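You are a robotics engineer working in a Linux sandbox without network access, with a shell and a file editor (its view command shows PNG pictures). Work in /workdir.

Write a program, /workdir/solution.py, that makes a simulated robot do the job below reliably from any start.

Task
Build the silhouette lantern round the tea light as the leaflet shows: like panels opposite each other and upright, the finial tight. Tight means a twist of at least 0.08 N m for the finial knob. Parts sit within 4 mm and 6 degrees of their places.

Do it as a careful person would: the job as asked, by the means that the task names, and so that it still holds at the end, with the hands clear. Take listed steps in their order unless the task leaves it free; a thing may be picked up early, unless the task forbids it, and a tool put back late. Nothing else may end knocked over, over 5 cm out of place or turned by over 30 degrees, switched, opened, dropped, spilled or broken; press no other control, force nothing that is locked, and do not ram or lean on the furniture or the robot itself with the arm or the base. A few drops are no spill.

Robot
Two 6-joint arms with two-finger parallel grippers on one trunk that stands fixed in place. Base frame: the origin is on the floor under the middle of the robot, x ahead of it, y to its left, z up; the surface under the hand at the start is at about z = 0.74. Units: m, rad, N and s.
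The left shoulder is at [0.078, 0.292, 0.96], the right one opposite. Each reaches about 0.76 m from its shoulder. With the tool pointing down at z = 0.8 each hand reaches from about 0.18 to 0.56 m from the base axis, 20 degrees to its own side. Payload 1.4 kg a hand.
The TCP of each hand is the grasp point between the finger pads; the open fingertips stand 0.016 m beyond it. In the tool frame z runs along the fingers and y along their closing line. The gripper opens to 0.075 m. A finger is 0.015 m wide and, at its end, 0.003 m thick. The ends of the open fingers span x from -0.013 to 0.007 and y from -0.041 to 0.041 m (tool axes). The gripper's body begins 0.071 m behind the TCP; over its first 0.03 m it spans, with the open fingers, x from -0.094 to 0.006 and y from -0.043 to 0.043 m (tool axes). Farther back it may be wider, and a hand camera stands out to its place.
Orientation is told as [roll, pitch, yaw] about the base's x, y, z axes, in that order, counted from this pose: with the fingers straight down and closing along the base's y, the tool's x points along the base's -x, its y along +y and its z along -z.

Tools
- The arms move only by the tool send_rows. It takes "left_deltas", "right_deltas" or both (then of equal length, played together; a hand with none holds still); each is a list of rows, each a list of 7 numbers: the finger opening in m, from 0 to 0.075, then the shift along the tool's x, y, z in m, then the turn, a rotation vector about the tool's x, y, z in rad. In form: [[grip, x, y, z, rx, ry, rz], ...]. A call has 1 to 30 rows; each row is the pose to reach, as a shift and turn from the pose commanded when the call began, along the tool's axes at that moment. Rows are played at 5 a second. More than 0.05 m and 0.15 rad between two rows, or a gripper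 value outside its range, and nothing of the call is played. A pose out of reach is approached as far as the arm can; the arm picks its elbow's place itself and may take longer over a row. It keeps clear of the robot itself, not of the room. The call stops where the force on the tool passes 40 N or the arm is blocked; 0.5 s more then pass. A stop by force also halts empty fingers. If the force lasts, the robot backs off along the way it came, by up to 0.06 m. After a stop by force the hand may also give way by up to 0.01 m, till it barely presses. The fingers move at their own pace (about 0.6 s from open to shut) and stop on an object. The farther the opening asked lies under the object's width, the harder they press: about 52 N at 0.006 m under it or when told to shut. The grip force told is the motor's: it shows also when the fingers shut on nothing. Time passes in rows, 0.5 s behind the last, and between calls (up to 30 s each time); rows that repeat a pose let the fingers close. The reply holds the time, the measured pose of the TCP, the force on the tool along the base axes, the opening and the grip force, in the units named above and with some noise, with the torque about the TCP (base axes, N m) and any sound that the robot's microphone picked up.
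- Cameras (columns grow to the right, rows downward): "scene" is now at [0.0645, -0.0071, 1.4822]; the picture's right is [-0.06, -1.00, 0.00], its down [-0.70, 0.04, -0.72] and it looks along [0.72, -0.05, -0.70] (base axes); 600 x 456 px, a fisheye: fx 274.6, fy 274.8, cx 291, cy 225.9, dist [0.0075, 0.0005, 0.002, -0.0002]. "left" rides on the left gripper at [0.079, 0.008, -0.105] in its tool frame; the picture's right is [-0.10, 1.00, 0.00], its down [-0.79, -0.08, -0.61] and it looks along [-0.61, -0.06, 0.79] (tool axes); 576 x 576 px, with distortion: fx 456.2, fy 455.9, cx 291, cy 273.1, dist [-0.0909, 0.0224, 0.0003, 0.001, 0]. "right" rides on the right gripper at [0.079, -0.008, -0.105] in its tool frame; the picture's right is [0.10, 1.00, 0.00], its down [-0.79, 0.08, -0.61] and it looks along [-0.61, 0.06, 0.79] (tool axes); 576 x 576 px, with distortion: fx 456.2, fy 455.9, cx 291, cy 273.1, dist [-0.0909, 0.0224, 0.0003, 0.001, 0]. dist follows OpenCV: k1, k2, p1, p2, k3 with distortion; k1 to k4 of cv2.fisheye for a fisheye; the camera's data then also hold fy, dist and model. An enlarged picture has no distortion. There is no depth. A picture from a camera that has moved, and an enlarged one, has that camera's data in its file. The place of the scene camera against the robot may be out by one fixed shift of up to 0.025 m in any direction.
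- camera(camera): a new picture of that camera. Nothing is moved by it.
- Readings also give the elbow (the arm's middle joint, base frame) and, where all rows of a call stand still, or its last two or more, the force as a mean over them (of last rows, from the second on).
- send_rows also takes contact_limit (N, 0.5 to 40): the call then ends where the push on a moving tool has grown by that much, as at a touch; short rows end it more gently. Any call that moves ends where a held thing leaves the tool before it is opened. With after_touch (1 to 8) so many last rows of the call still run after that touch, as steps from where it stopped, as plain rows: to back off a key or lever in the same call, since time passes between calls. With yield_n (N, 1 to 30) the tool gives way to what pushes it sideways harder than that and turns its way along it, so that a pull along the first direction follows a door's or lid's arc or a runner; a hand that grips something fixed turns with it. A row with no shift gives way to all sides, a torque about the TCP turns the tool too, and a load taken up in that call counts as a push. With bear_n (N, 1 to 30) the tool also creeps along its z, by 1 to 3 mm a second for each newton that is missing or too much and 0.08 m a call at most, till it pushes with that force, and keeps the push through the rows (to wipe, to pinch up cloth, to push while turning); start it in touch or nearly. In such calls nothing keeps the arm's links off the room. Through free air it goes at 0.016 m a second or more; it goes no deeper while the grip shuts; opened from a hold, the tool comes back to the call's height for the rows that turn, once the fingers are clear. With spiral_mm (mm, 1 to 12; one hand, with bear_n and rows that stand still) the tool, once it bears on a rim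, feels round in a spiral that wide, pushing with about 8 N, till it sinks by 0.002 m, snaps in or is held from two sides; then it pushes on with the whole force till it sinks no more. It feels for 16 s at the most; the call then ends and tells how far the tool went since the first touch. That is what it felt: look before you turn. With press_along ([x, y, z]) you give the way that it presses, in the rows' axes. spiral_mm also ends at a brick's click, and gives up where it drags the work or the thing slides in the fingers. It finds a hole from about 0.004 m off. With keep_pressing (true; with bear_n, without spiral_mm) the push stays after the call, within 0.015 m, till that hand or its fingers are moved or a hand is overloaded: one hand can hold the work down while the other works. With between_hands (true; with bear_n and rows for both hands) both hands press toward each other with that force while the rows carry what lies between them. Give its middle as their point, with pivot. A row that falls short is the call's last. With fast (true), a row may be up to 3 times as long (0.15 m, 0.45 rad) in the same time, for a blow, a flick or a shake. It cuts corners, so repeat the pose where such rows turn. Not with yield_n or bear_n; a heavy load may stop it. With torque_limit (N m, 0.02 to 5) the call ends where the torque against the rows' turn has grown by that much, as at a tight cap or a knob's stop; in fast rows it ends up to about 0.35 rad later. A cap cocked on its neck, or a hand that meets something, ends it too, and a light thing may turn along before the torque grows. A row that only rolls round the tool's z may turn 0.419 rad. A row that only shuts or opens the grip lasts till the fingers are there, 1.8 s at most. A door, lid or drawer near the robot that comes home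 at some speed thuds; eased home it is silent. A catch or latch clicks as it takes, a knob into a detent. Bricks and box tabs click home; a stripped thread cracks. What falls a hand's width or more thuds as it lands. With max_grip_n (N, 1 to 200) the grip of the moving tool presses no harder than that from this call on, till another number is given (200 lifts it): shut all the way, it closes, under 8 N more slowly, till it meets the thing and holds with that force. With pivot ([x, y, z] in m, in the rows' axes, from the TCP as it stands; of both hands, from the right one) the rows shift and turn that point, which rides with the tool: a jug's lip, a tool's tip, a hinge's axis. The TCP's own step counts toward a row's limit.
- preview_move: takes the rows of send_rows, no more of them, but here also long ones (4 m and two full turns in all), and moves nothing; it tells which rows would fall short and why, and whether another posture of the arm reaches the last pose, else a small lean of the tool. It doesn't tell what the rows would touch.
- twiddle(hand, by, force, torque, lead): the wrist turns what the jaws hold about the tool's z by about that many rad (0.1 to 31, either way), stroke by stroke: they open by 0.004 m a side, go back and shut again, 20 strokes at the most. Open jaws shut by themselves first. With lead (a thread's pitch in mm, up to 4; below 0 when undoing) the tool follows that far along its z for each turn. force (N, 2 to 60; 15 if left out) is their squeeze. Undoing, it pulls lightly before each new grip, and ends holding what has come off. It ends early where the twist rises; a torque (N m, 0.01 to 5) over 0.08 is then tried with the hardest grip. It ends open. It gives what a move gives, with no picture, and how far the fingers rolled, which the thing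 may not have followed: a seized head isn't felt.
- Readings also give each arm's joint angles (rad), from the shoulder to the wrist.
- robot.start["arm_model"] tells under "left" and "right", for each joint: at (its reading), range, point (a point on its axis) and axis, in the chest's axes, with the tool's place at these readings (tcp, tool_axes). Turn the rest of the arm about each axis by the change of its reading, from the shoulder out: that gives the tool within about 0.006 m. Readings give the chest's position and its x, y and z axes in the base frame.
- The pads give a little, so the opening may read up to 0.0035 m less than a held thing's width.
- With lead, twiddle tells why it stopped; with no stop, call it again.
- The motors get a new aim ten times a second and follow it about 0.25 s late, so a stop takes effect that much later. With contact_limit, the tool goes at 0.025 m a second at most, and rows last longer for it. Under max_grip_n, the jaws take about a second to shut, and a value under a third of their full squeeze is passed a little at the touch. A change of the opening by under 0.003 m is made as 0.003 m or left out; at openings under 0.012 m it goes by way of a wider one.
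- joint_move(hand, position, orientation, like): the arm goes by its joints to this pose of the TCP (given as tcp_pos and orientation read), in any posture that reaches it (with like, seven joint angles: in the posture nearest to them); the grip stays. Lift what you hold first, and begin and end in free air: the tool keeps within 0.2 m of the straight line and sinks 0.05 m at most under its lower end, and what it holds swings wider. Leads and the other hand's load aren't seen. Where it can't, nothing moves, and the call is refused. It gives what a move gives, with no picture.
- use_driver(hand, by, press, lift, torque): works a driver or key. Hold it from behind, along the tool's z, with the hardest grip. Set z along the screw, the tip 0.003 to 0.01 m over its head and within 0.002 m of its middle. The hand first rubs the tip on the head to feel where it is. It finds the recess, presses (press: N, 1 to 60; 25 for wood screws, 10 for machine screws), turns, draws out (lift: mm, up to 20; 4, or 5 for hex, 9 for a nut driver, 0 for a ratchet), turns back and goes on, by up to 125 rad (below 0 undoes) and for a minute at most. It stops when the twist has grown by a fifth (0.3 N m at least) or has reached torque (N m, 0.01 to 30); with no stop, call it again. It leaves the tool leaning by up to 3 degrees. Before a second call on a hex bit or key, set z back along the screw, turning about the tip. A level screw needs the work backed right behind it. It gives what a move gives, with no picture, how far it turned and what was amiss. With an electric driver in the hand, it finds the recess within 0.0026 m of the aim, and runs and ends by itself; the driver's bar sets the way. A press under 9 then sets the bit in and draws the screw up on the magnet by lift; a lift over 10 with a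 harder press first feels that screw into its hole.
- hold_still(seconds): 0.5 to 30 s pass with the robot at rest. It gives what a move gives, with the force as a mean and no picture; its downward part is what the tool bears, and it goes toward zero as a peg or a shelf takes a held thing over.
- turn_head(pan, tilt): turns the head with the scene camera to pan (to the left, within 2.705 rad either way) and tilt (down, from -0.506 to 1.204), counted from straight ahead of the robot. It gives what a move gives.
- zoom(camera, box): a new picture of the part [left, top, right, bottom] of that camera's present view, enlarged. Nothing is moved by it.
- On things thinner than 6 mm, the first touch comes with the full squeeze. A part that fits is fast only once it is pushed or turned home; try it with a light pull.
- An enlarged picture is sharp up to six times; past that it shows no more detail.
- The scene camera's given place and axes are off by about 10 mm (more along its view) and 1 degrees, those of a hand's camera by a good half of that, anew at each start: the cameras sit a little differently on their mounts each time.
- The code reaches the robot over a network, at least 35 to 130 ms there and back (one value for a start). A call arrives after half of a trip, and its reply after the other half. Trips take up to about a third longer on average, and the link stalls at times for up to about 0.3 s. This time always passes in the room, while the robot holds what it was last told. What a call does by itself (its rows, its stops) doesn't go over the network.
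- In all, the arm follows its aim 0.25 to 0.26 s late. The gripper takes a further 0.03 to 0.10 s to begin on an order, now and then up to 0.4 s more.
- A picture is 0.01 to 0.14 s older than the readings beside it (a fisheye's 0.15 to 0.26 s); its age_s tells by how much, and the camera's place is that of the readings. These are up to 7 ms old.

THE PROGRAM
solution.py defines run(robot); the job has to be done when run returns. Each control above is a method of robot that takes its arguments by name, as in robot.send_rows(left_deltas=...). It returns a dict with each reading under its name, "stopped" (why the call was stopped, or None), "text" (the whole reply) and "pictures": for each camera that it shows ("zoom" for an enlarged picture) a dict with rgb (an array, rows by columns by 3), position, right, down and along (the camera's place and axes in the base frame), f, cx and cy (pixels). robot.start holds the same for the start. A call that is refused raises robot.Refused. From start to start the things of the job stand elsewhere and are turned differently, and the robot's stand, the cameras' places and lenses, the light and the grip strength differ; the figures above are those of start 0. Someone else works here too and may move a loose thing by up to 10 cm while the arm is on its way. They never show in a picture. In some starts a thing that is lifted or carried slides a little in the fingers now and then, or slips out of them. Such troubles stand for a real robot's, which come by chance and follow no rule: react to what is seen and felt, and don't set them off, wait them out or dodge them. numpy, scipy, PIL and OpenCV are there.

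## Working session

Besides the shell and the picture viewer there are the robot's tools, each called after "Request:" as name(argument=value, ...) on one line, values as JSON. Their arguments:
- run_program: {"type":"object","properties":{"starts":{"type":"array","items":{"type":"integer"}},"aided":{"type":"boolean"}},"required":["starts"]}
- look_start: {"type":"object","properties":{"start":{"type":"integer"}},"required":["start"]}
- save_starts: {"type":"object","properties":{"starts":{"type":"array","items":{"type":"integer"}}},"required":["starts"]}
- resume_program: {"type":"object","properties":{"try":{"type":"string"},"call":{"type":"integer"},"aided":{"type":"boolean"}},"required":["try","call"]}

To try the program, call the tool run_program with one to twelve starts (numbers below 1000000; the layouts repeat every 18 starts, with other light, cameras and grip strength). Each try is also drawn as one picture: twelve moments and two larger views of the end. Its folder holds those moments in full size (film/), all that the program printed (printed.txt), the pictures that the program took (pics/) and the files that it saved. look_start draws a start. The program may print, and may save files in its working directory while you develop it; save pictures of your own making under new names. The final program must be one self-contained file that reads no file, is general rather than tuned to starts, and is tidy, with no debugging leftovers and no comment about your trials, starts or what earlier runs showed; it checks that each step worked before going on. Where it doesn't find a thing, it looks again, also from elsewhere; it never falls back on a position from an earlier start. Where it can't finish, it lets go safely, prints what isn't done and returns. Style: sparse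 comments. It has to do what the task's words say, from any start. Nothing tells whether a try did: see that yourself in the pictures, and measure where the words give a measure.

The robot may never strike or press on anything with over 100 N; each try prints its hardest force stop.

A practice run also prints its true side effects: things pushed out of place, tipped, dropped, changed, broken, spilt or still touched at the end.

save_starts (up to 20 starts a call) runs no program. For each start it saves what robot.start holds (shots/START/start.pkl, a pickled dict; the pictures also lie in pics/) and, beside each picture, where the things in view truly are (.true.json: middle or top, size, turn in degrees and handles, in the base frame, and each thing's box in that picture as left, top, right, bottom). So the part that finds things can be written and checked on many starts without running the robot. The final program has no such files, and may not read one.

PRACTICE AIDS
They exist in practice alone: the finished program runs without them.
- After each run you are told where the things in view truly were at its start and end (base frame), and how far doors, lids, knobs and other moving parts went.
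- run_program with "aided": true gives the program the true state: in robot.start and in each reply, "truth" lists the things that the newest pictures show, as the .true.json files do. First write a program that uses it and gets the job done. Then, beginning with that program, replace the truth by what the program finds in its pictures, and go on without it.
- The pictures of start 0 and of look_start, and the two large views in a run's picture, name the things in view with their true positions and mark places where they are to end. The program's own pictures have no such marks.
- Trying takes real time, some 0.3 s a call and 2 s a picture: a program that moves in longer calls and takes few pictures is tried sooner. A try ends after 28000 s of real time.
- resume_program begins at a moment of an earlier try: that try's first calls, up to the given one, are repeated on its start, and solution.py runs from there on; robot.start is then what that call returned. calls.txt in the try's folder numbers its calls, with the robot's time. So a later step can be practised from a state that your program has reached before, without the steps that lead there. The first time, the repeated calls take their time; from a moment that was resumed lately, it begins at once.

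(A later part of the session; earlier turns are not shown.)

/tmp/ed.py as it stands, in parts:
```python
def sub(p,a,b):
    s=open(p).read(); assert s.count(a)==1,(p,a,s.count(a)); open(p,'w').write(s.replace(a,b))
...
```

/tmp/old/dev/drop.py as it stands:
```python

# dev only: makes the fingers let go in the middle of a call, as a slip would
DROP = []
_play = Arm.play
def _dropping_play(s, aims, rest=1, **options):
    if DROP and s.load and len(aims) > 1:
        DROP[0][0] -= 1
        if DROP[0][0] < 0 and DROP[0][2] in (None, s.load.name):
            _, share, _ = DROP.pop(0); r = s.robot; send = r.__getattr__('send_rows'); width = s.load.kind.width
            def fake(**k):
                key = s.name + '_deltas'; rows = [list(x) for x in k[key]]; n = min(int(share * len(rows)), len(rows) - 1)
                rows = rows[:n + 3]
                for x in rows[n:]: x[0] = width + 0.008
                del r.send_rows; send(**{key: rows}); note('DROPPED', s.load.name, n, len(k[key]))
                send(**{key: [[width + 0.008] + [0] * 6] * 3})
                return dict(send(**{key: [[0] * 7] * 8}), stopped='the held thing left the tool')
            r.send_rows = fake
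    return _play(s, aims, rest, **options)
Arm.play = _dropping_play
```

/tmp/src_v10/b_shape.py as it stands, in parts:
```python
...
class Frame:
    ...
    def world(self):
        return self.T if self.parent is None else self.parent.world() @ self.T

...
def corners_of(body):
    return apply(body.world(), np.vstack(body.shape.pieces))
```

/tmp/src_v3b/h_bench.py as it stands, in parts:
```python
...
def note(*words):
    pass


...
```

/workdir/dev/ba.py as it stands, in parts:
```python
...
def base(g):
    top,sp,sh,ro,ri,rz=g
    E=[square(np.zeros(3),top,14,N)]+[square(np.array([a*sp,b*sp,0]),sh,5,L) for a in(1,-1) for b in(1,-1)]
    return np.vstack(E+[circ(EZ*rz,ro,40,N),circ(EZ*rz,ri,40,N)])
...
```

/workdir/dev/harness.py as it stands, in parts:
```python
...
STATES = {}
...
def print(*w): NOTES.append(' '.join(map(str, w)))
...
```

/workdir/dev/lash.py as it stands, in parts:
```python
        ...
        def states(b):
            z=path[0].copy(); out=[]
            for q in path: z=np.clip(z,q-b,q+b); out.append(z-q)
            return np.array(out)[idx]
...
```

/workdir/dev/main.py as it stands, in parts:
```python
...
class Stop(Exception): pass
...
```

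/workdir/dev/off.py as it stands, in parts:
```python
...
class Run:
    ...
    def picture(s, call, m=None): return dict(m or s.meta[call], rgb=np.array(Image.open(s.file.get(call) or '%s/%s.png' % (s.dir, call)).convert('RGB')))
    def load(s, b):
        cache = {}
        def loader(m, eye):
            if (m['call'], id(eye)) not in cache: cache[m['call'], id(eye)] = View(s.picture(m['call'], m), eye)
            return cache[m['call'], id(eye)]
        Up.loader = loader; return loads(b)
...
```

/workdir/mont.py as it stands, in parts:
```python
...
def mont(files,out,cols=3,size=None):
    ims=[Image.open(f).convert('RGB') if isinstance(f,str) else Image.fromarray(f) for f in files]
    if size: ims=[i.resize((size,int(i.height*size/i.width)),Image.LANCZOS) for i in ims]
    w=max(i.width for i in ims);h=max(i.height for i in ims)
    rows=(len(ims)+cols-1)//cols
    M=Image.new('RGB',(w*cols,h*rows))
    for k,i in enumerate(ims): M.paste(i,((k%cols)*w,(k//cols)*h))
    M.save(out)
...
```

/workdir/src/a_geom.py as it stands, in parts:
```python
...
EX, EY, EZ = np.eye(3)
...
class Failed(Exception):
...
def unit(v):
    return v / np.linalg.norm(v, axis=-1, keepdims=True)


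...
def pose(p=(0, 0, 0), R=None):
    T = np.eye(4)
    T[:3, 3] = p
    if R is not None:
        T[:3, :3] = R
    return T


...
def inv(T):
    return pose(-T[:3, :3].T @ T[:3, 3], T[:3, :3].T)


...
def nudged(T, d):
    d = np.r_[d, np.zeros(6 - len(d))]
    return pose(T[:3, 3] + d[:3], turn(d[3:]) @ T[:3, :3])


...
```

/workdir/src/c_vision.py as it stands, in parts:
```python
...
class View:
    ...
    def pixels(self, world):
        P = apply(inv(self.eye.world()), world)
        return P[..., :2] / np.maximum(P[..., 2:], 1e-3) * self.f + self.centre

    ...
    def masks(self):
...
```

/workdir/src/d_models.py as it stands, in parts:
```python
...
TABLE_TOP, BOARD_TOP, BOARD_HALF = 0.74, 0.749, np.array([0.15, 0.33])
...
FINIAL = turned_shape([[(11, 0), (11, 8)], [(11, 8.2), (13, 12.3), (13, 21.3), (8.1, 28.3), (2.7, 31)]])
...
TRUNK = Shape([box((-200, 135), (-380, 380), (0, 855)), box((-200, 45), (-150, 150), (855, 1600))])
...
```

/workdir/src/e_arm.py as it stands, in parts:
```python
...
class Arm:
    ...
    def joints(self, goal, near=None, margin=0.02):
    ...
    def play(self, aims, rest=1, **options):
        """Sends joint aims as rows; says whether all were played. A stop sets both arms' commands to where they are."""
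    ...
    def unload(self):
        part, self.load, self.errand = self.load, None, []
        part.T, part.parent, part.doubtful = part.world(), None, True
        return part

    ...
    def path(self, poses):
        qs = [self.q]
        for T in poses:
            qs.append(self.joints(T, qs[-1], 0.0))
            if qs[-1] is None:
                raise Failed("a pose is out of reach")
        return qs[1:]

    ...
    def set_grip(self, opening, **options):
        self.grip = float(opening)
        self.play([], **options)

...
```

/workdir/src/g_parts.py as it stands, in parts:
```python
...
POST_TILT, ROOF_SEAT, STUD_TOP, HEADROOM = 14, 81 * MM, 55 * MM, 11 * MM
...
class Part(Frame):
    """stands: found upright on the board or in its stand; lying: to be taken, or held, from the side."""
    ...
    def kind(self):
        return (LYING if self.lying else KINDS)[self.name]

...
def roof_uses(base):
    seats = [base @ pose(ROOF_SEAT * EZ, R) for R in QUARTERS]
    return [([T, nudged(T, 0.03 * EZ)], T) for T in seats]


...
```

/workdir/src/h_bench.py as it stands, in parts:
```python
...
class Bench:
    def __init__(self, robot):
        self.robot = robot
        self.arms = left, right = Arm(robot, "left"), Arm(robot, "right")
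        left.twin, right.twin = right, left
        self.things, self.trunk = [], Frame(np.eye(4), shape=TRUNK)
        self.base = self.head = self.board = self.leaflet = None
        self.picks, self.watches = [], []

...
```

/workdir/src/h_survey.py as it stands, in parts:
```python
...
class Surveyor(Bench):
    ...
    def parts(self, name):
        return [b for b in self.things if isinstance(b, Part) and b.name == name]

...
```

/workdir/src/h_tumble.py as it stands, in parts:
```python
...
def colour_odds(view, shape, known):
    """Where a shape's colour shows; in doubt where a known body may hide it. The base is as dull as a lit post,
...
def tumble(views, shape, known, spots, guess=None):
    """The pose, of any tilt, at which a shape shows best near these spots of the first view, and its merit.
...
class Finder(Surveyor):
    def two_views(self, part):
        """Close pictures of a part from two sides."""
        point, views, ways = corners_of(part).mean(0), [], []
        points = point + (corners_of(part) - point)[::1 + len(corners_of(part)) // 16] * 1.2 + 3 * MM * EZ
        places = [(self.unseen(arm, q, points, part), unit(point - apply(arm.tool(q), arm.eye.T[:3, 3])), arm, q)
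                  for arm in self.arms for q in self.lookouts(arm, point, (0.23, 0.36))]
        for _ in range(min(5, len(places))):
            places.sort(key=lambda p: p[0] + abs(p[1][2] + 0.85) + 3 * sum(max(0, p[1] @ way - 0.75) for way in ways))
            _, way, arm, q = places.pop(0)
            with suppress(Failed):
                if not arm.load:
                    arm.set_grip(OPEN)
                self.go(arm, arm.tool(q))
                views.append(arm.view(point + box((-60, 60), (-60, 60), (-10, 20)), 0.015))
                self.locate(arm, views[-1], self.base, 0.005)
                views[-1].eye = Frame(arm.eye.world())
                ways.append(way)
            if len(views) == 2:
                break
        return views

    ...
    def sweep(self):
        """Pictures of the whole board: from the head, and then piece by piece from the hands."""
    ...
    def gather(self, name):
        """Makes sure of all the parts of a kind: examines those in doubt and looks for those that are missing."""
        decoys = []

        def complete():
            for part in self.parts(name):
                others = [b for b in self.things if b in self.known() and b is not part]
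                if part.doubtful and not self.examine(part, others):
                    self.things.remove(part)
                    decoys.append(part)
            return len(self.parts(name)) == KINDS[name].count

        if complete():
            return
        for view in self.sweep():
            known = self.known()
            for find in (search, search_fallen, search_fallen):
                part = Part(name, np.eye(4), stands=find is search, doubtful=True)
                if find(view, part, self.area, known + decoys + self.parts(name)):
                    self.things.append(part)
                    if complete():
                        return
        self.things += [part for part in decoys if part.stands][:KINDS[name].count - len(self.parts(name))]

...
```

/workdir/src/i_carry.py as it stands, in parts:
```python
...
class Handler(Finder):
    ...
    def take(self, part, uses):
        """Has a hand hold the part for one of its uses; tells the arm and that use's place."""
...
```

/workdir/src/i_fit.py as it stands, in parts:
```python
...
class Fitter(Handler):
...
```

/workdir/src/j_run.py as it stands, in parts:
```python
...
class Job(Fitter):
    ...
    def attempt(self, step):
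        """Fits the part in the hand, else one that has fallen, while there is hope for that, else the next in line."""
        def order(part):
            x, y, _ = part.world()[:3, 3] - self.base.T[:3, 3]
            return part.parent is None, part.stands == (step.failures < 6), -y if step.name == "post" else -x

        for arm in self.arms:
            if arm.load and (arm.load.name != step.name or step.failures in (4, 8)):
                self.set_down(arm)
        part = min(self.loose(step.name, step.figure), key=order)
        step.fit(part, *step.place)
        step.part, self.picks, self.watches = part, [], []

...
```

```bash
cd /workdir; export OMP_NUM_THREADS=1 PYTHONPATH=/workdir; cat > dev/t32.py <<'E'
from dev.off import *
r=Run('053_start141')
views,bodies,reach,k=r.load(r.fits[297]); part=k['pairs'][0][1]
known=[b for b in bodies if b is not part]
ims=[]
for v in views:
    uv=v.pixels(corners_of(part).mean(0)[None])[0].astype(int)
    rgb=np.array(r.picture(v.meta['call'])['rgb'])
    odds=colour_odds(v,FINIAL,known)
    ims+=[Image.fromarray(rgb),Image.fromarray((odds*255).astype(np.uint8)).convert('RGB'),Image.fromarray((v.masks['brass']*255).astype(np.uint8)).convert('RGB')]
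mont(ims,'/tmp/a.png',3,(500,500))
E
python3 dev/t32.py; cat mont.py | head -20; grep -n "def masks" -A28 src/c_vision.py
```

```text
import sys
from PIL import Image
def mont(files,out,cols=3,size=None):
    ims=[Image.open(f).convert('RGB') if isinstance(f,str) else Image.fromarray(f) for f in files]
    if size: ims=[i.resize((size,int(i.height*size/i.width)),Image.LANCZOS) for i in ims]
    w=max(i.width for i in ims);h=max(i.height for i in ims)
    rows=(len(ims)+cols-1)//cols
    M=Image.new('RGB',(w*cols,h*rows))
    for k,i in enumerate(ims): M.paste(i,((k%cols)*w,(k//cols)*h))
    M.save(out)
if __name__=='__main__':
    mont(sys.argv[4:],sys.argv[1],int(sys.argv[2]),int(sys.argv[3]) or None)
40:    def masks(self):
41-        r, g, b = np.moveaxis(self.soft ** 2, -1, 0)
42-        red, blue, level = r / g, b / g, 0.6 * np.median(g)
43-        board = (red < 0.8) & (g > 24)
44-        if board.mean() > 0.02:  # the board's green shows the camera's colour cast and brightness
45-            red, blue = (c * (usual / np.median(c[board])) ** 0.6 for c, usual in ((red, 0.6), (blue, 0.71)))
46-            level = np.median(g[board])
47-        green = (red < 0.86) & (g > 24)
48-        plain, warm = (np.abs(red - 1.01) < 0.17) & (blue > 0.75), (red > 0.8) & (blue < 0.4)
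49-        black = np.maximum(r, g) < 0.4 * level
50-        return {"green": green, "grey": plain & (g > 0.5 * level), "white": plain & (g > 1.3 * level), "black": black,
51-                "paper": plain & (g > 1.6 * level), "lit": ~black, "warm": warm, "copper": red > 1.6, "rosy": red > 1.3,
52-                "brass": warm & (np.abs(red - 1.32) < 0.3), "dull": ~green & (red < 1.5) & (np.maximum(r, g) < level)}
53-
54-
55-def told_pose(picture):
56-    u, _, vt = np.linalg.svd(np.array([picture["right"], picture["down"], picture["along"]]).T)
57-    return pose(picture["position"], u @ vt)
58-
59-
60-def ray_hits(origin, points, body, swell):
61-    """For rays from origin (0) through points (1): where each first enters the body, else inf."""
62-    back = inv(body.world())
63-    start = apply(back, origin)
64-    ways = apply(back, points) - start
65-    first = np.full(len(points), np.inf)
66-    for planes in body.shape.planes:
67-        height = planes[:, :3] @ start + planes[:, 3] - swell
68-        if (height < 0).all():Traceback (most recent call last):
  File "/workdir/dev/t32.py", line 11, in <module>
    mont(ims,'/tmp/a.png',3,(500,500))
    ~~~~^^^^^^^^^^^^^^^^^^^^^^^^^^^^^^
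  File "/workdir/mont.py", line 4, in mont
    ims=[Image.open(f).convert('RGB') if isinstance(f,str) else Image.fromarray(f) for f in files]
                                                                ~~~~~~~~~~~~~~~^^^
    return frombuffer(mode, size, obj, "raw", rawmode, 0, 1)
    return frombytes(mode, size, data, decoder_name, args)
    im.frombytes(data, decoder_name, decoder_args)
    ~~~~~~~~~~~~^^^^^^^^^^^^^^^^^^^^^^^^^^^^^^^^^^
    s = d.decode(data)
TypeError: a bytes-like object is required, not 'Image'
```

```bash
cd /workdir; export OMP_NUM_THREADS=1 PYTHONPATH=/workdir; sed -i "s/^    ims+=.*/    ims+=[rgb]+[np.dstack([(m*255).astype(np.uint8)]*3) for m in (odds,v.masks['brass'])]/; s/(500,500)/500/" dev/t32.py; python3 dev/t32.py && echo ok
```

```text
ok
```

View /tmp/a.png

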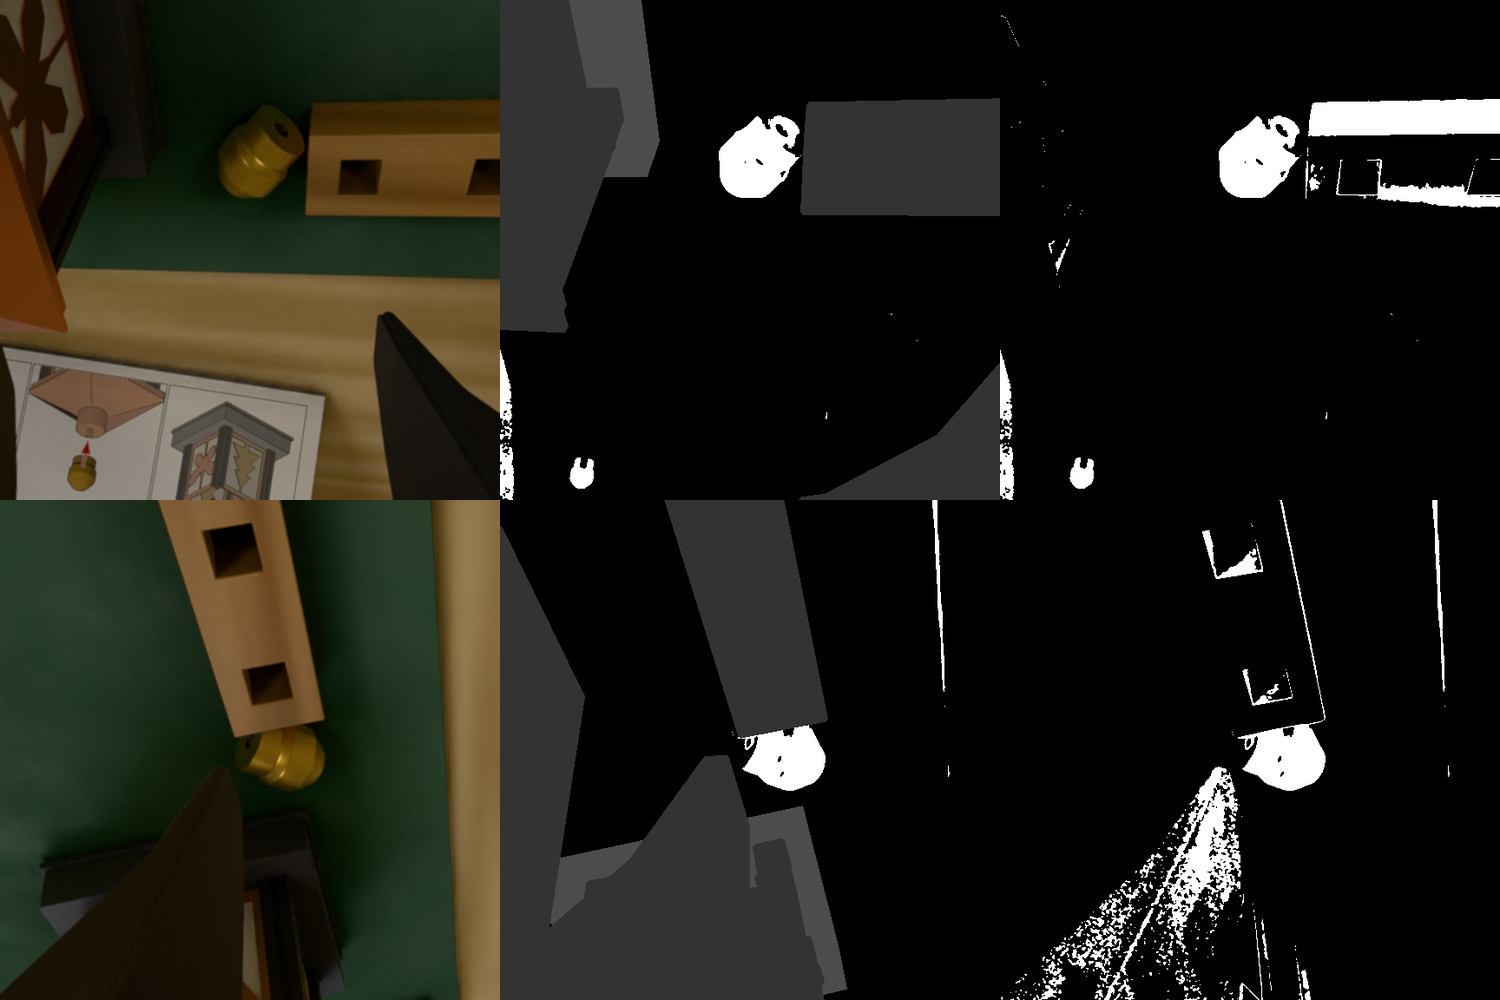

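```bash
cd /workdir; export OMP_NUM_THREADS=1 PYTHONPATH=/workdir; grep -n "^FINIAL" -A6 src/d_models.py; grep -n "def outline(" -A22 src/*.py; grep -n "def outline_scores" -A22 src/c_vision.py; cat > dev/t33.py <<'E'
from dev.off import *
np.set_printoptions(precision=2,suppress=True,linewidth=200)
r=Run('053_start141')
views,bodies,reach,k=r.load(r.fits[297]); part=k['pairs'][0][1]
known=[b for b in bodies if b is not part and b.shape is not TRUNK]
c=corners_of(part).mean(0); print(c)
rays=[]
for v in views:
    m=colour_odds(v,FINIAL,known)>0.5; lab,n=ndi.label(m); j=1+np.bincount(lab.ravel())[1:].argmax()
    uv=np.argwhere(lab==j).mean(0)[::-1]; rays.append((v.eye.world()[:3,3],unit(v.rays(uv[None])[0])))
(a,u),(b,w)=rays; t=np.linalg.lstsq(np.c_[u,-w],b-a,rcond=None)[0]; print(a+t[0]*u,b+t[1]*w,BOARD_TOP)
ims=[]
for _ in range(2):
    T,m=tumble(views,FINIAL,known,c[None]); part.T=T; print(m,corners_of(part).mean(0)*1000,T[:3,2])
    for v in views:
        im=Image.fromarray(r.picture(v.meta['call'])['rgb']); d=ImageDraw.Draw(im)
        for p in v.pixels(corners_of(part)): d.ellipse([p[0]-1,p[1]-1,p[0]+1,p[1]+1],fill=(255,0,255))
        ims.append(np.array(im))
mont(ims,'/tmp/a.png',2,600)
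E
python3 dev/t33.py
```

```text
98:FINIAL = turned_shape([[(11, 0), (11, 8)], [(11, 8.2), (13, 12.3), (13, 21.3), (8.1, 28.3), (2.7, 31)]])
99-FINGERTIPS = box((-9, 5), (0,), (15.5,))
100-PLINTH = Shape([box((-58, 58), (-58, 58), (-27, 1))])
101-RACK = Shape([box((-15, 15), (-88, 88), (0, 24))])
102-HOLDER = Shape([box((-25, 25), (-8, 8), (0, 14))])
103-BOARD = Shape([box((-400, 400), (-700, 700), (-50, 0))])
104-BOARD_STEP = Shape([box((-150, 150), (-330, 330), (-50, 0))])
src/b_shape.py:19:def outline(points, tint=ANY, folds=None, step=3 * MM):
src/b_shape.py-20-    """The edges of a convex piece: its silhouette and, if a tint is given for them, its sharp folds."""
src/b_shape.py-21-    hull = ConvexHull(points)
src/b_shape.py-22-    normals, found = hull.equations[:, :3], []
src/b_shape.py-23-    for i, corners in enumerate(hull.simplices):
src/b_shape.py-24-        for k, j in enumerate(hull.neighbors[i]):
src/b_shape.py-25-            cos = normals[i] @ normals[j]
src/b_shape.py-26-            if cos < 0.9999:
src/b_shape.py-27-                a, b = hull.points[np.delete(corners, k)]
src/b_shape.py-28-                out = unit(normals[j] - cos * normals[i])
src/b_shape.py-29-                found.append(edge(a, b, normals[i], out, normals[j], tint, step))
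src/b_shape.py-30-                if folds is not None and cos < 0.9 and tuple(normals[i, ::-1]) > tuple(normals[j, ::-1]):
src/b_shape.py-31-                    found.append(edge(a, b, normals[i], out, -normals[j], folds, step))
src/b_shape.py-32-    return np.vstack(found)
src/b_shape.py-33-
src/b_shape.py-34-
src/b_shape.py-35-def square(centre, half, inward, tint, step):
src/b_shape.py-36-    sign = -1 if inward else 1
src/b_shape.py-37-    return np.vstack([edge(centre + half * (d - e), centre + half * (d + e), EZ, sign * d, ANY, tint, step)
src/b_shape.py-38-                      for d, e in ((EX, EY), (EY, EX), (-EX, EY), (-EY, EX))])
src/b_shape.py-39-
src/b_shape.py-40-
src/b_shape.py-41-def box(xs, ys, zs):
145:def outline_scores(view, E, poses, blur):
146-    """The mean score of those edges that face the camera, at each of many poses that may be quite unlike."""
147-    T = inv(view.eye.world()) @ poses
148-    origins = np.linalg.inv(T)[:, :3, 3]
149-    face, behind = (origins @ N.T - (E[:, :3] * N).sum(1) for N in (E[:, 6:9], E[:, 12:15]))
150-    i, k = np.nonzero((face > 0) & (behind <= 0))
151-    P, along, out = (np.einsum("nij,nj->ni", T[i, :3, :3], E[k, c:c + 3]) for c in (0, 3, 9))
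152-    scores = placed_edge_score(view, P + T[i, :3, 3], along, out, E[k, 15:], blur)
153-    return np.bincount(i, scores, len(T)) / (np.bincount(i, minlength=len(T)) + 8)
154-
155-
156-def grid(*lines):
157-    """Poses for all combinations of shifts along x, y, z and turns about them."""
158-    x = np.stack(np.meshgrid(*lines, indexing="ij"), -1).reshape(-1, 6)
159-    poses = np.tile(np.eye(4), (len(x), 1, 1))
160-    poses[:, :3, 3], poses[:, :3, :3] = x[:, :3], Rotation.from_rotvec(x[:, 3:]).as_matrix()
161-    return poses
162-
163-
164-def span(reach, step):
165-    return np.arange(-round(reach / step), round(reach / step) + 1) * step
166-
167-
[0.43 0.03 0.76]
[0.43 0.04 0.77] [0.43 0.03 0.77] 0.749
0.5372698378501494 [435.43  34.65 762.04] [ 0.17 -0.42  0.89]
0.5279521791466187 [435.33  34.87 762.46] [ 0.15 -0.45  0.88]
```

View /tmp/a.png

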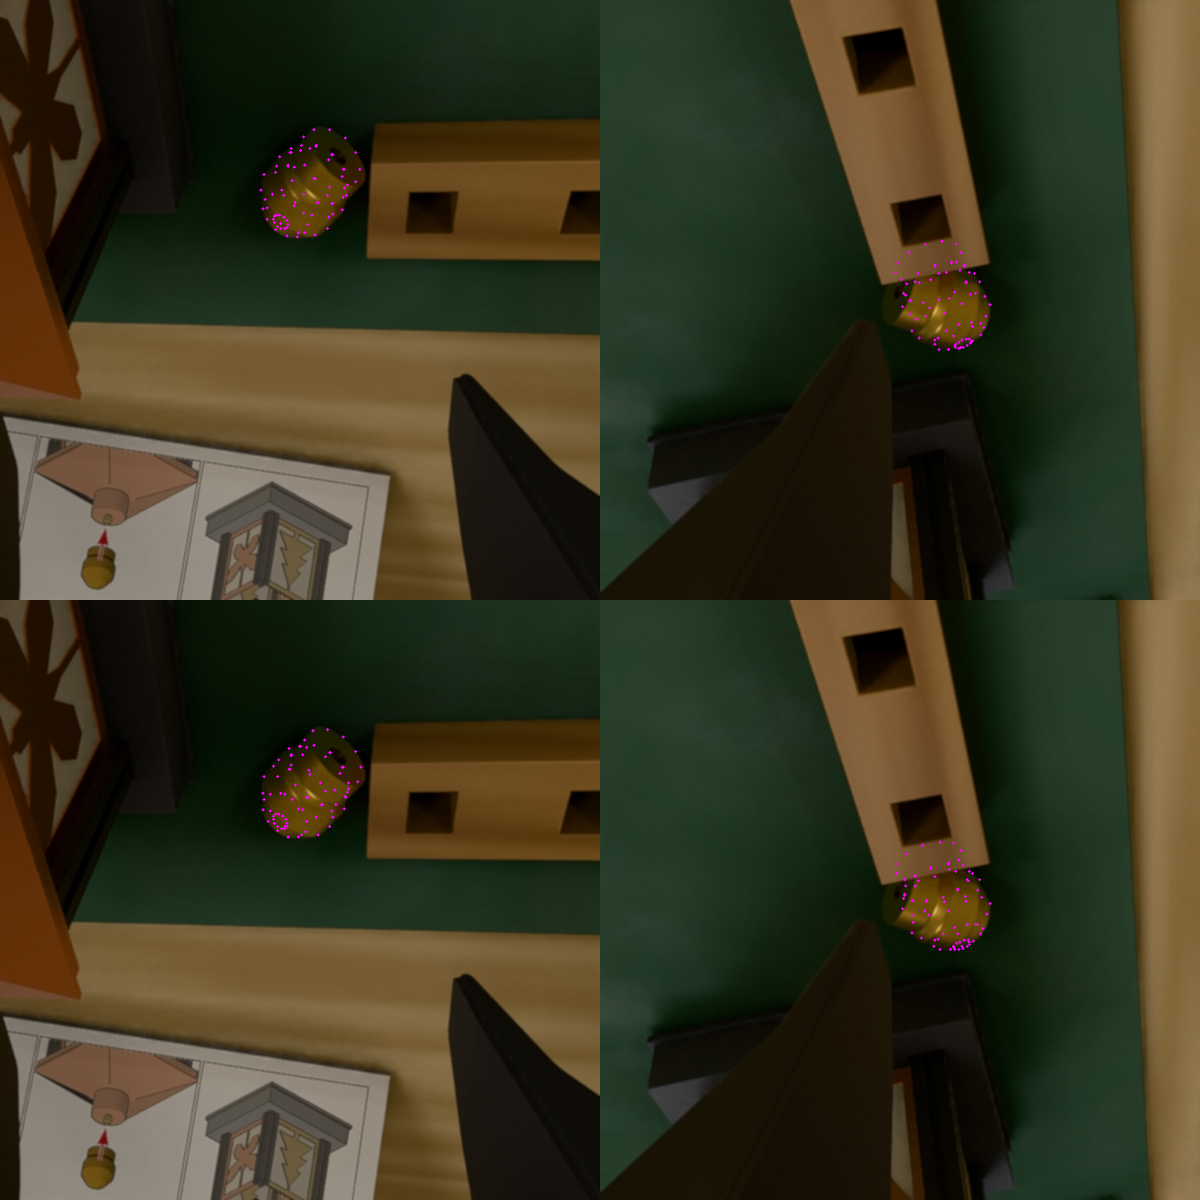

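```bash
cd /workdir; export OMP_NUM_THREADS=1 PYTHONPATH=/workdir; cat > dev/t33.py <<'E'
from dev.off import *
import time
np.set_printoptions(precision=2,suppress=True,linewidth=200)
r=Run('053_start141')
views,bodies,reach,k=r.load(r.fits[297]); part=k['pairs'][0][1]
known=[b for b in bodies if b is not part and b.shape is not TRUNK]
c=corners_of(part).mean(0)
T,m=tumble(views,FINIAL,known,c[None]); part.T=T; c=corners_of(part).mean(0)
ims=[]
s=unit(views[0].eye.world()[:3,3]-c); a=T[:3,2]; a2=a-2*(a@s)*s; print(a,a2,s)
R=Rotation.align_vectors([a2],[EZ])[0].as_matrix(); G=pose(c-R@[0,0,0.0155],R)
for g in (G,):
    t=time.time(); T,m=tumble(views,FINIAL,known,c[None],g); part.T=T; print(m,corners_of(part).mean(0)*1000,T[:3,2],time.time()-t)
    for TT in (T,G):
      part.T=TT
      for v in views:
        im=Image.fromarray(r.picture(v.meta['call'])['rgb']); d=ImageDraw.Draw(im)
        for p in v.pixels(corners_of(part)): d.ellipse([p[0]-1,p[1]-1,p[0]+1,p[1]+1],fill=(255,0,255))
        ims.append(np.array(im))
mont(ims,'/tmp/a.png',2,500)
E
python3 dev/t33.py
```

```text
[ 0.13 -0.45  0.88] [ 0.79 -0.56 -0.25] [-0.5   0.08  0.86]
0.5286087429278613 [435.26  34.78 762.15] [ 0.18 -0.4   0.9 ] 1.1919374465942383
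```

View /tmp/a.png

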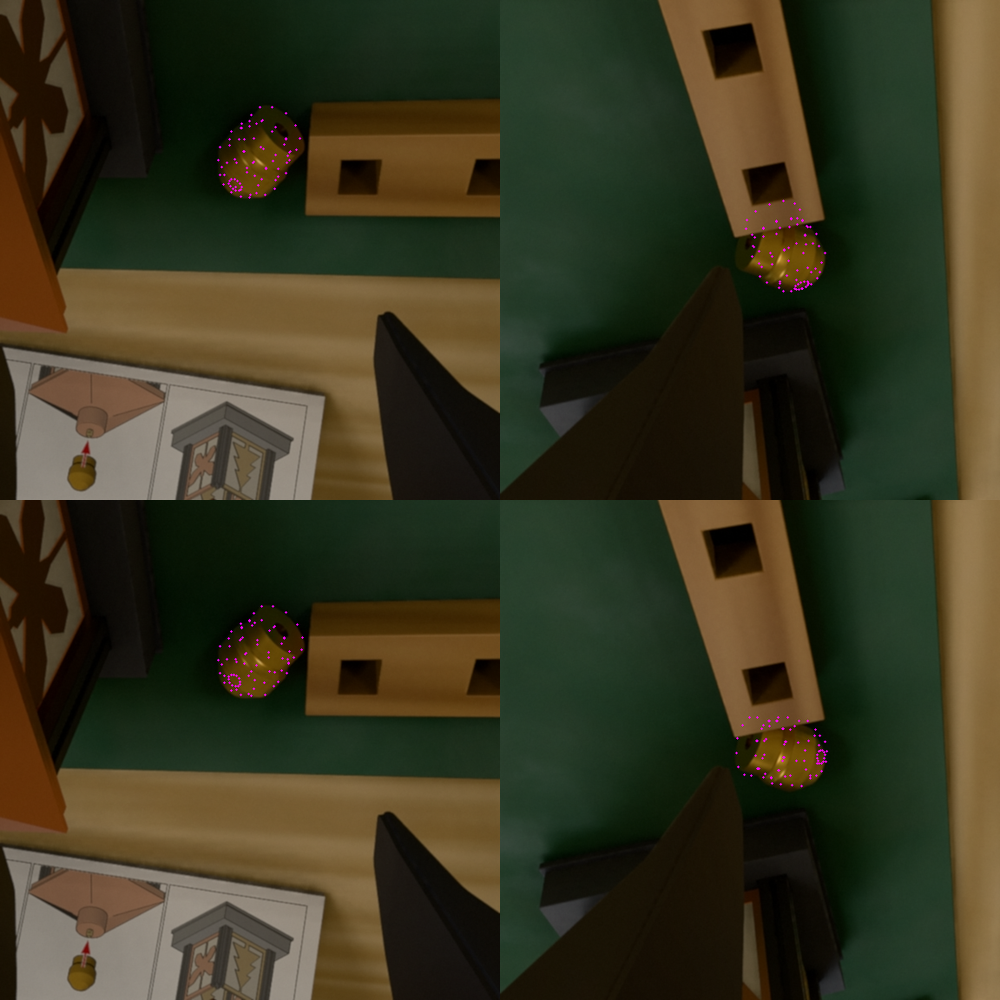

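```bash
cd /workdir; cat dev/drop.py; grep -n "TROUBLE\|examined\|tumbled\|DROP" runs/053_start147/notes.txt | cut -c1-150 | tail -32 | head -14; tail -5 runs/053_start147/notes.txt | cut -c1-200
```

```text
# dev only: makes the fingers let go in the middle of a call, as a slip would. DROP rows: [step, nth play with load, share]
DROP = []
_play = Arm.play
CUR = [0]
_drop_attempt = Job.attempt
def _attempt_noting_step(s, step):
    CUR[0] = s.steps.index(step)
    if not DROP and globals().get('RANDOM') and not STATES.get('drops'):
        rng = np.random.default_rng(); STATES['drops'] = (0, b'')
        for group in RANDOM: DROP.append([int(rng.choice(group)), int(rng.random() < .65), rng.uniform(.15, .95)])
        note('DROPS', DROP)
    return _drop_attempt(s, step)
Job.attempt = _attempt_noting_step
def _dropping_play(s, aims, rest=1, **options):
    if DROP and s.load and len(aims) > 1 and DROP[0][0] == CUR[0]:
        DROP[0][1] -= 1
        if DROP[0][1] < 0:
            _, _, share = DROP.pop(0); r = s.robot; send = r.__getattr__('send_rows'); width = s.load.kind.width
            def fake(**k):
                key = s.name + '_deltas'; rows = [list(x) for x in k[key]]; n = min(int(share * len(rows)), len(rows) - 1)
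                rows = rows[:n + 3]
                for x in rows[n:]: x[0] = width + 0.008
                TRUE[:] = [(s, s.command @ twist(np.array(rows[-1][1:])), s.motors), (s.twin, s.twin.command, s.twin.aim)]
                del r.send_rows; send(**{key: rows}); note('DROPPED', s.load.name, n, len(k[key]))
                send(**{key: [[width + 0.008] + [0] * 6] * 3})
                return dict(send(**{key: [[0] * 7] * 8}), stopped='the held thing left the tool')
            r.send_rows = fake
    try: return _play(s, aims, rest, **options)
    finally:
        for a, command, aim in TRUE: a.command, a.aim = command, a.inverse(command, a.motors)
        TRUE.clear()
TRUE = []
Arm.play = _dropping_play
418:1229 f864 examined roof [np.float64(0.12), np.float64(0.26)] [ 115.7 -152.6   15. ] -0.62
420:1231 f864 tumbled roof 0.35 [426.8 243.1 774.1] -0.95
421:1237 f869 examined roof [np.float64(0.1), np.float64(0.2)] [ 89.9 157.3  20.9] -0.63
422:1237 f869 tumbled roof 0.24 [448.  257.9 767.6] -0.95
423:1243 f874 examined roof [np.float64(0.1), np.float64(0.18)] [ 78.3 181.9  18.9] -0.72
425:1245 f874 tumbled roof 0.17 [429.  340.1 767.6] -0.85
426:1245 f874 tumbled roof 0.17 [446.7 346.  766.4] -0.81
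428:1247 f884 tumbled roof 0.26 [289.3 321.7 773.6] -0.9
429:1254 f890 examined roof [np.float64(0.01), np.float64(0.1)] [-112.8  222.1   45.7] -0.39
430:1254 f890 tumbled roof 0.18 [317.7 270.1 796.5] 0.94
431:1254 f890 TROUBLE the roof isn't to be seen
438:1280 f890 tumbled roof 0.29 [434.3 276.6 771.9] -0.55
439:1286 f895 examined roof [np.float64(0.21), np.float64(0.28)] [ 64.3 214.6   8. ] -0.55
440:1286 f895 tumbled roof 0.2 [473.2 -62.8 780. ] -0.61
1340 f965 tumbled roof 0.11 [ 357.9 -210.5  803.6] -0.3
1340 f965 TROUBLE the roof isn't to be seen
1340 f965 GIVE UP the roof isn't to be seen
The left arm: no clear way for the left arm.
calls 1341 cpu 2147 fits 965
```

```bash
cd /workdir; cat src/e_arm.py
```

```text
# ---------------------------------------------------------------- arms

JOINTS = [0, 1, 3, 4, 5, 6]
OPEN = 0.075
LEVER = np.array([1, 1, 1, 0.15, 0.15, 0.15])
STIFFNESS = np.array([80, 80, 80, 10, 10, 10])


def upright(yaw, lean):
    """Tool axes with the closing line level, the camera behind and the fingers leaning ahead."""
    return turn(yaw * EZ) @ turn(-lean * EY) @ DOWN


def framing(lens, eye, points, margin):
    """The square part of a camera's picture that holds these points."""
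    P = apply(inv(eye), points)
    xy = P[:, :2] / np.maximum(P[:, 2:], 0.01)
    r = np.maximum(np.linalg.norm(xy, axis=1, keepdims=True), 1e-9)
    if lens["model"] == "fisheye":
        xy = xy * np.arctan(r) / r
    else:
        xy = xy * (1 + lens["dist"][0] * np.minimum(r, 1) ** 2 + lens["dist"][1] * np.minimum(r, 1) ** 4)
    size = np.array(lens["rgb"].shape[1::-1])
    uv = np.clip(xy * lens["f"] + [lens["cx"], lens["cy"]], 0, size)
    side = np.ptp(uv, axis=0).max() + 2 * margin * lens["f"] / max(P[:, 2].mean(), 0.05)
    side = np.clip(side, 70, size.min())
    corner = np.clip((uv.min(0) + uv.max(0) - side) / 2, 0, size - side)
    return [float(c) for c in (*corner, *(corner + side))]


class Arm:
    def __init__(self, robot, name):
        self.robot, self.name, self.side, self.twin = robot, name, 1 if name == "left" else -1, None
        model, chest = robot.start["arm_model"][name], np.array(robot.start["chest position"])
        self.zero = np.array(model["at"])[JOINTS]
        self.points = np.array(model["point"])[JOINTS] + chest
        self.axes = unit(np.array(model["axis"])[JOINTS])
        self.low, self.high = np.array(model["range"])[JOINTS].T
        u, _, vt = np.linalg.svd(np.array(model["tool_axes"]).T)
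        self.rest = pose(np.array(model["tcp"]) + chest, u @ vt)
        self.errors, self.sightings, self.patch = np.zeros(15), [], np.eye(4)
        self.hand, self.load, self.girth, self.errand = Frame(np.eye(4)), None, 0.0, []
        self.lash, self.bearing, self.idle_twists = 0.0, 0.0, []
        self.note(robot.start)
        self.lens = robot.start["pictures"][name]
        self.eye = Frame(inv(self.told) @ told_pose(self.lens), parent=self.hand)
        self.command, self.aim, self.grip = self.told, self.q, OPEN
        self.sag = np.array([0, -4, -3, 0, 0, 0]) * MM
        self.drag = np.array([9, 23, 15, 14, 11, 12]) * MM
        self.wide = self.joints(pose([0.17, self.side * 0.58, 1.0], upright(self.side, 0)))
        self.home = self.joints(pose([0.265, self.side * 0.44, 1.0], upright(0, 0)))

    def links(self, q):
        T, axes, points = np.eye(4), [], []
        for axis, point, angle in zip(self.axes, self.points, q - self.zero):
            axes.append(T[:3, :3] @ axis)
            points.append(apply(T, point))
            R = turn(axis * angle)
            T = T @ pose(point - R @ point, R)
        return T @ self.rest, np.array(axes), np.array(points)

    def forward(self, q):
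        return self.links(q)[0]

    def rates(self, q):
        T, axes, points = self.links(q)
        return T, np.r_[np.cross(axes, T[:3, 3] - points).T, axes.T]

    def inverse(self, goal, q):
        for _ in range(25):
            T, J = self.rates(q)
            miss = gap(T, goal)
            if np.abs(miss).max() < 2e-6:
                return q
            q = q + np.clip(np.linalg.solve(J.T @ J + 1e-6 * np.eye(6), J.T @ miss), -0.4, 0.4)
        return None

    def modelled(self, q, errors):
        return pose(errors[6:9]) @ self.forward(q + errors[:6]) @ twist(errors[9:])

    def tool(self, q):
        """Where the tool truly is at these joint readings, as far as the camera has told."""
        return self.modelled(q, self.errors) @ self.patch

    def leeway(self, q):
        return min((q - self.low).min(), (self.high - q).min(), q[2] - 0.25)

    def joints(self, goal, near=None, margin=0.02):
        if near is None:
            bearing = np.arctan2(*(goal[:3, 3] - self.points[0])[1::-1])
            yaw = np.arctan2(-goal[0, 1], goal[1, 1])
            near = np.array([-self.side * bearing, 0.8, 1.1, 1.2, 1.57, self.side * wrap(yaw - bearing)])
        e = self.errors
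        q = self.inverse(pose(-e[6:9]) @ goal @ inv(twist(e[9:]) @ self.patch), near + e[:6])
        return None if q is None or self.leeway(q - e[:6]) < margin else q - e[:6]

    def learn(self, lasting=True):
        """Takes in the hand's pose as a picture has just shown it."""
        if lasting:
            self.sightings = [s for s in self.sightings if np.abs(s[0] - self.q).max() > 0.06][-19:]
            self.sightings.append((self.q, self.hand.T))
            spread = np.array([50] * 6 + [20] * 3 + [2.5] * 3 + [8] * 3) * MM

            def misses(errors):
                rows = [gap(self.modelled(q, errors), T) * LEVER / (0.8 * MM) for q, T in self.sightings]
                return np.concatenate(rows + [errors / spread])

            for _ in range(3 if len(self.sightings) < 8 else 1):
                miss, J = jacobian(misses, self.errors)
                w = (1 + (miss / 3) ** 2) ** -0.25
                self.errors = self.errors - np.linalg.lstsq(J * w[:, None], miss * w, rcond=None)[0]
        self.patch = inv(self.modelled(self.q, self.errors)) @ self.hand.T

    def note(self, reply):
        R = Rotation.from_euler("xyz", reply[self.name + "_orientation"]).as_matrix()
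        self.told = pose(reply[self.name + "_tcp_pos"], R @ DOWN)
        read = np.array(reply[self.name + "_joint angles"])[JOINTS]
        q = self.inverse(self.told, read)
        self.motors = read if q is None else q
        self.bearing = np.clip(self.bearing, self.motors[0] - self.lash, self.motors[0] + self.lash)
        self.q = np.r_[self.bearing, self.motors[1:]]
        self.width = reply[self.name + "_gripper_width"]
        self.hand.T, self.hand.shape = self.tool(self.q), gripper_shape(round(self.width / MM))
        self.reply = reply

    def jump(self, q):
        """Goes there by the joints, which also makes the commanded pose known."""
        T = self.forward(q)
        angles = Rotation.from_matrix(T[:3, :3] @ DOWN).as_euler("xyz")
        self.note(self.robot.joint_move(hand=self.name, position=T[:3, 3].tolist(), orientation=angles.tolist(),
                                        like=np.insert(q, 2, 0).tolist()))
        self.command, self.aim = T, q

    def play(self, aims, rest=1, **options):
        """Sends joint aims as rows; says whether all were played. A stop sets both arms' commands to where they are."""
        rows, last = [], self.aim
        for aim in aims:
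            aim = np.clip(aim, self.low + 0.004, self.high - 0.004)
            step = gap(self.forward(last), self.forward(aim))
            n = int(max(np.linalg.norm(step[:3]) / 0.04, np.linalg.norm(step[3:]) / 0.13)) + 1
            rows += list(np.linspace(last, aim, n + 1)[1:])
            last = aim
        rows += [last] * rest
        for k in range(0, len(rows), 30):
            part = rows[k:k + 30]
            deltas = [[self.grip, *twist_of(inv(self.command) @ self.forward(q))] for q in part]
            reply = self.robot.send_rows(**{self.name + "_deltas": deltas}, **options)
            self.note(reply)
            self.command, self.aim = self.forward(part[-1]), part[-1]
            halted = [self, self.twin] if reply["stopped"] else [self] if "out of reach" in reply["text"] else []
            for arm in halted:
                arm.note(reply)
                arm.command, arm.aim = arm.told, arm.motors
            if self.load and self.width < max(self.girth - 6 * MM, 0.5 * MM):
                raise Failed("the %s has slipped out of the fingers" % self.unload().name)
            if halted:
                return False
        return True

    def unload(self):
        part, self.load, self.errand = self.load, None, []
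        part.T, part.parent, part.doubtful = part.world(), None, True
        return part

    def follow(self, path, loads=None):
        """Moves through joint positions, leading each joint by what its friction and its load take."""
        aims, last, way, lead = [], self.q, np.zeros(6), self.drag + self.lash * np.eye(6)[0]
        for k, q in enumerate(path):
            ahead = path[min(k + 3, len(path) - 1)] - last
            if way[0] * ahead[0] < -0.0012:
                self.bearing = last[0]
            way = np.where(np.abs(ahead) > 0.0012, np.sign(ahead), way)
            aims.append(q + self.sag + way * lead + (0 if loads is None else loads[k] / STIFFNESS))
            last = q
        move, done = last - self.q, self.play(aims)
        blocked = (last - self.q) @ move > 0.5 * move @ move and np.abs(move).max() > 0.018
        if done and loads is None and not blocked:
            miss = np.clip(last - self.q, -0.008, 0.008) * (np.abs(move) > 0.003)
            self.sag, self.drag = self.sag + 0.2 * miss, np.clip(self.drag + 0.12 * miss * way, 0.004, 0.04)
        return done

    def path(self, poses):
        qs = [self.q]
        for T in poses:
            qs.append(self.joints(T, qs[-1], 0.0))
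            if qs[-1] is None:
                raise Failed("a pose is out of reach")
        return qs[1:]

    def slide(self, goal, step=8 * MM):
        n = int(np.abs(gap(self.hand.T, goal) * LEVER).max() / step) + 2
        return self.follow(self.path(between(self.hand.T, goal, n)))

    def press(self, poses, point, force, start=None):
        """Goes through the poses while a point of the hand pushes with a force that grows from start."""
        path = self.path(poses)
        forces = np.linspace(force if start is None else start, force, len(path) + 1)[1:]
        loads = []
        for q, F in zip(path, forces):
            T, J = self.rates(q)
            loads.append(J.T @ np.r_[F, np.cross(T[:3, :3] @ point, F)])
        return self.follow(path, loads)

    def reach(self, goal, tolerance, point=ANY, tries=3):
        """Tells how far a point of the hand is left from its place."""
        def miss():
            return np.abs((apply(self.hand.T, point) - apply(goal, point)) * [1, 1, 0.7]).max()

        for _ in range(tries):
            if miss() > tolerance:
                self.slide(goal)
        return miss()

    def rise(self, height):
        """Straight up, but leaning where the arm can't get there otherwise: if it can, about the closing line."""
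        for axis, lean in product((EY, EX), (0, 0.08, -0.08, 0.16, -0.16, 0.3, -0.3, 0.5, -0.5)):
            goal = nudged(self.hand.T, height * EZ) @ pose(R=turn(lean * axis))
            if self.joints(goal, self.q) is not None:
                break
        return self.slide(goal)

    def carry(self, pose_of_load):
        return self.slide(pose_of_load @ inv(self.load.T))

    def push(self, pose_of_load, rows, point, force, start=None):
        """Moves the load to a pose while a point of it pushes with a force."""
        goal = pose_of_load @ inv(self.load.T)
        swing = np.abs(self.path(between(self.hand.T, goal, rows))[-1] - self.q)[1:3].max()
        poses = between(self.hand.T, goal, max(rows, int(swing / 0.023)))
        return self.press(poses, apply(self.load.T, point), force, start)

    def relax(self):
        self.play([self.motors + self.sag])

    def set_grip(self, opening, **options):
        self.grip = float(opening)
        self.play([], **options)

    def view(self, points, margin):
        corners = framing(self.lens, self.eye.world(), points, margin)
        return View(self.robot.zoom(camera=self.name, box=corners)["pictures"]["zoom"], self.eye)

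    def calibrate(self):
        """Finds the camera's place on the gripper from the fingers' outlines."""
        shots = []
        for opening in (0.04, OPEN):
            self.set_grip(opening)
            self.play([], rest=3)
            picture = self.robot.zoom(camera=self.name, box=[40, 76, 540, 576])["pictures"]["zoom"]
            shots.append((picture, finger_shape(self.width)))
        best = None
        for depth in (0, -8 * MM, 8 * MM):
            eye = Frame(self.eye.T @ pose(depth * EZ), [4, 4, 8, 7, 7, 7])
            views = [View(picture, eye) for picture, _ in shots]
            fingers = [Frame(np.eye(4), shape=shape) for _, shape in shots]
            fit(views, fingers, 14 * MM, list(zip(views, fingers)))
            support = np.mean([f.support for f in fingers])
            if best is None or support > best[0]:
                best = support, eye.T
        if best[0] > 0.6:
            self.eye.T = best[1]
        return best[0] > 0.6
```

```bash
cd /workdir; python3 - <<'E'
import sys; sys.path.insert(0,'dev')
from ed import *
p='src/h_tumble.py'
sub(p,'''        """Close pictures of a part from two sides."""
        point, views, ways = corners_of(part).mean(0), [], []
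''','''        """Close pictures of a part from two sides, other than those from which that spot has been seen."""
        point, views, ways = corners_of(part).mean(0), [], []
        tried = np.reshape([way for spot, way in self.glances if np.linalg.norm(spot - point) < 0.03], (-1, 3))
''')
sub(p,'''            places.sort(key=lambda p: p[0] + abs(p[1][2] + 0.85) + 3 * sum(max(0, p[1] @ way - 0.75) for way in ways))
            _, way, arm, q = places.pop(0)
''','''            places.sort(key=lambda p: p[0] + abs(p[1][2] + 0.85) + 3 * sum(max(0, p[1] @ way - 0.75) for way in ways)
                        + 0.08 * (tried @ p[1] > 0.97).sum())
            _, way, arm, q = places.pop(0)
            self.glances.append((point, way))
''')
sub(p,'''        def complete():
            for part in self.parts(name):
                others = [b for b in self.things if b in self.known() and b is not part]
''','''        def complete(below=()):
            for part in self.parts(name):
                others = [b for b in self.things if b in self.known() and b not in (part, *below)]
''')
sub(p,'''        if complete():
            return
        for view in self.sweep():
''','''        if complete():
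            return
        if name == "roof":  # it may have come down askew on the posts
            self.things.append(Part(name, self.base.T @ pose((ROOF_SEAT + 0.01) * EZ), stands=False, doubtful=True))
            if complete(below=[b for b in self.things if b.parent is self.base]):
                return
        for view in self.sweep():
''')
sub('src/h_bench.py','self.picks, self.watches = [], []','self.picks, self.watches, self.glances = [], [], []')
sub('src/j_run.py','step.part, self.picks, self.watches = part, [], []','step.part, self.picks, self.watches, self.glances = part, [], [], []')
E
cat > /tmp/d.py <<'E'
RANDOM = [[10]]
_fit_roof = Fitter.fit_roof
def fit_roof(s, roof):
    if not STATES.get('perched'):
        STATES['perched'] = (0, b'')
        arm, seat = s.take(roof, roof_uses(s.base.T))
        d = np.random.default_rng().uniform([-.022, -.022, .015], [.022, .022, .035])
        s.go(arm, nudged(seat, d) @ inv(roof.T))
        arm.set_grip(roof.kind.width + .008); arm.play([], rest=3); arm.unload()
        note('DROPPED roof', d * 1000)
        raise Failed('the roof has slipped')
    return _fit_roof(s, roof)
Fitter.fit_roof = fit_roof
_gather = Finder.gather
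def gather(s, name):
    if s.robot.n > 1250: raise Stop()
    return _gather(s, name)
Finder.gather = gather
E
./build.sh dev/drop.py /tmp/d.py dev/main.py; export OMP_NUM_THREADS=1 PYTHONPATH=/workdir; cat > dev/t34.py <<'E'
from dev.off import *
import time
np.set_printoptions(precision=2,suppress=True,linewidth=200)
r=Run('053_start147')
k=[k for k in r.states if k[0]=='r'][-1]
job=r.load(r.states[k][1]); job.glances=[]
class R:  pass
calls=[]
def go(arm,T): calls.append((arm.name,T[:3,3],arm.joints(T)))
job.go=go; job.locate=lambda *a: True
for a in job.arms:
    a.set_grip=lambda *x,**k: None
    a.view=lambda *x: R()
part=Part('roof', job.base.T @ pose((ROOF_SEAT + 0.01) * EZ), stands=False, doubtful=True); job.things.append(part)
for _ in range(4):
    t=time.time(); job.two_views(part); print([(c[0],c[1]) for c in calls[-2:]],[g[1] for g in job.glances[-2:]],time.time()-t)
E
python3 dev/t34.py
```

```text
2791 solution.py
[('left', array([0.38, 0.11, 0.99])), ('left', array([0.35, 0.04, 1.  ]))] [array([ 0.19, -0.46, -0.87]), array([ 0.56,  0.27, -0.78])] 2.6355369091033936
[('left', array([0.33, 0.08, 1.02])), ('left', array([0.41, 0.15, 1.02]))] [array([ 0.53, -0.17, -0.83]), array([-0.03, -0.62, -0.78])] 2.68597674369812
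[('left', array([0.38, 0.11, 0.99])), ('right', array([ 0.3 , -0.01,  1.03]))] [array([ 0.19, -0.46, -0.87]), array([ 0.38,  0.58, -0.72])] 2.6217806339263916
[('left', array([0.33, 0.08, 1.02])), ('left', array([0.41, 0.15, 1.02]))] [array([ 0.53, -0.17, -0.83]), array([-0.03, -0.62, -0.78])] 2.5588223934173584
```

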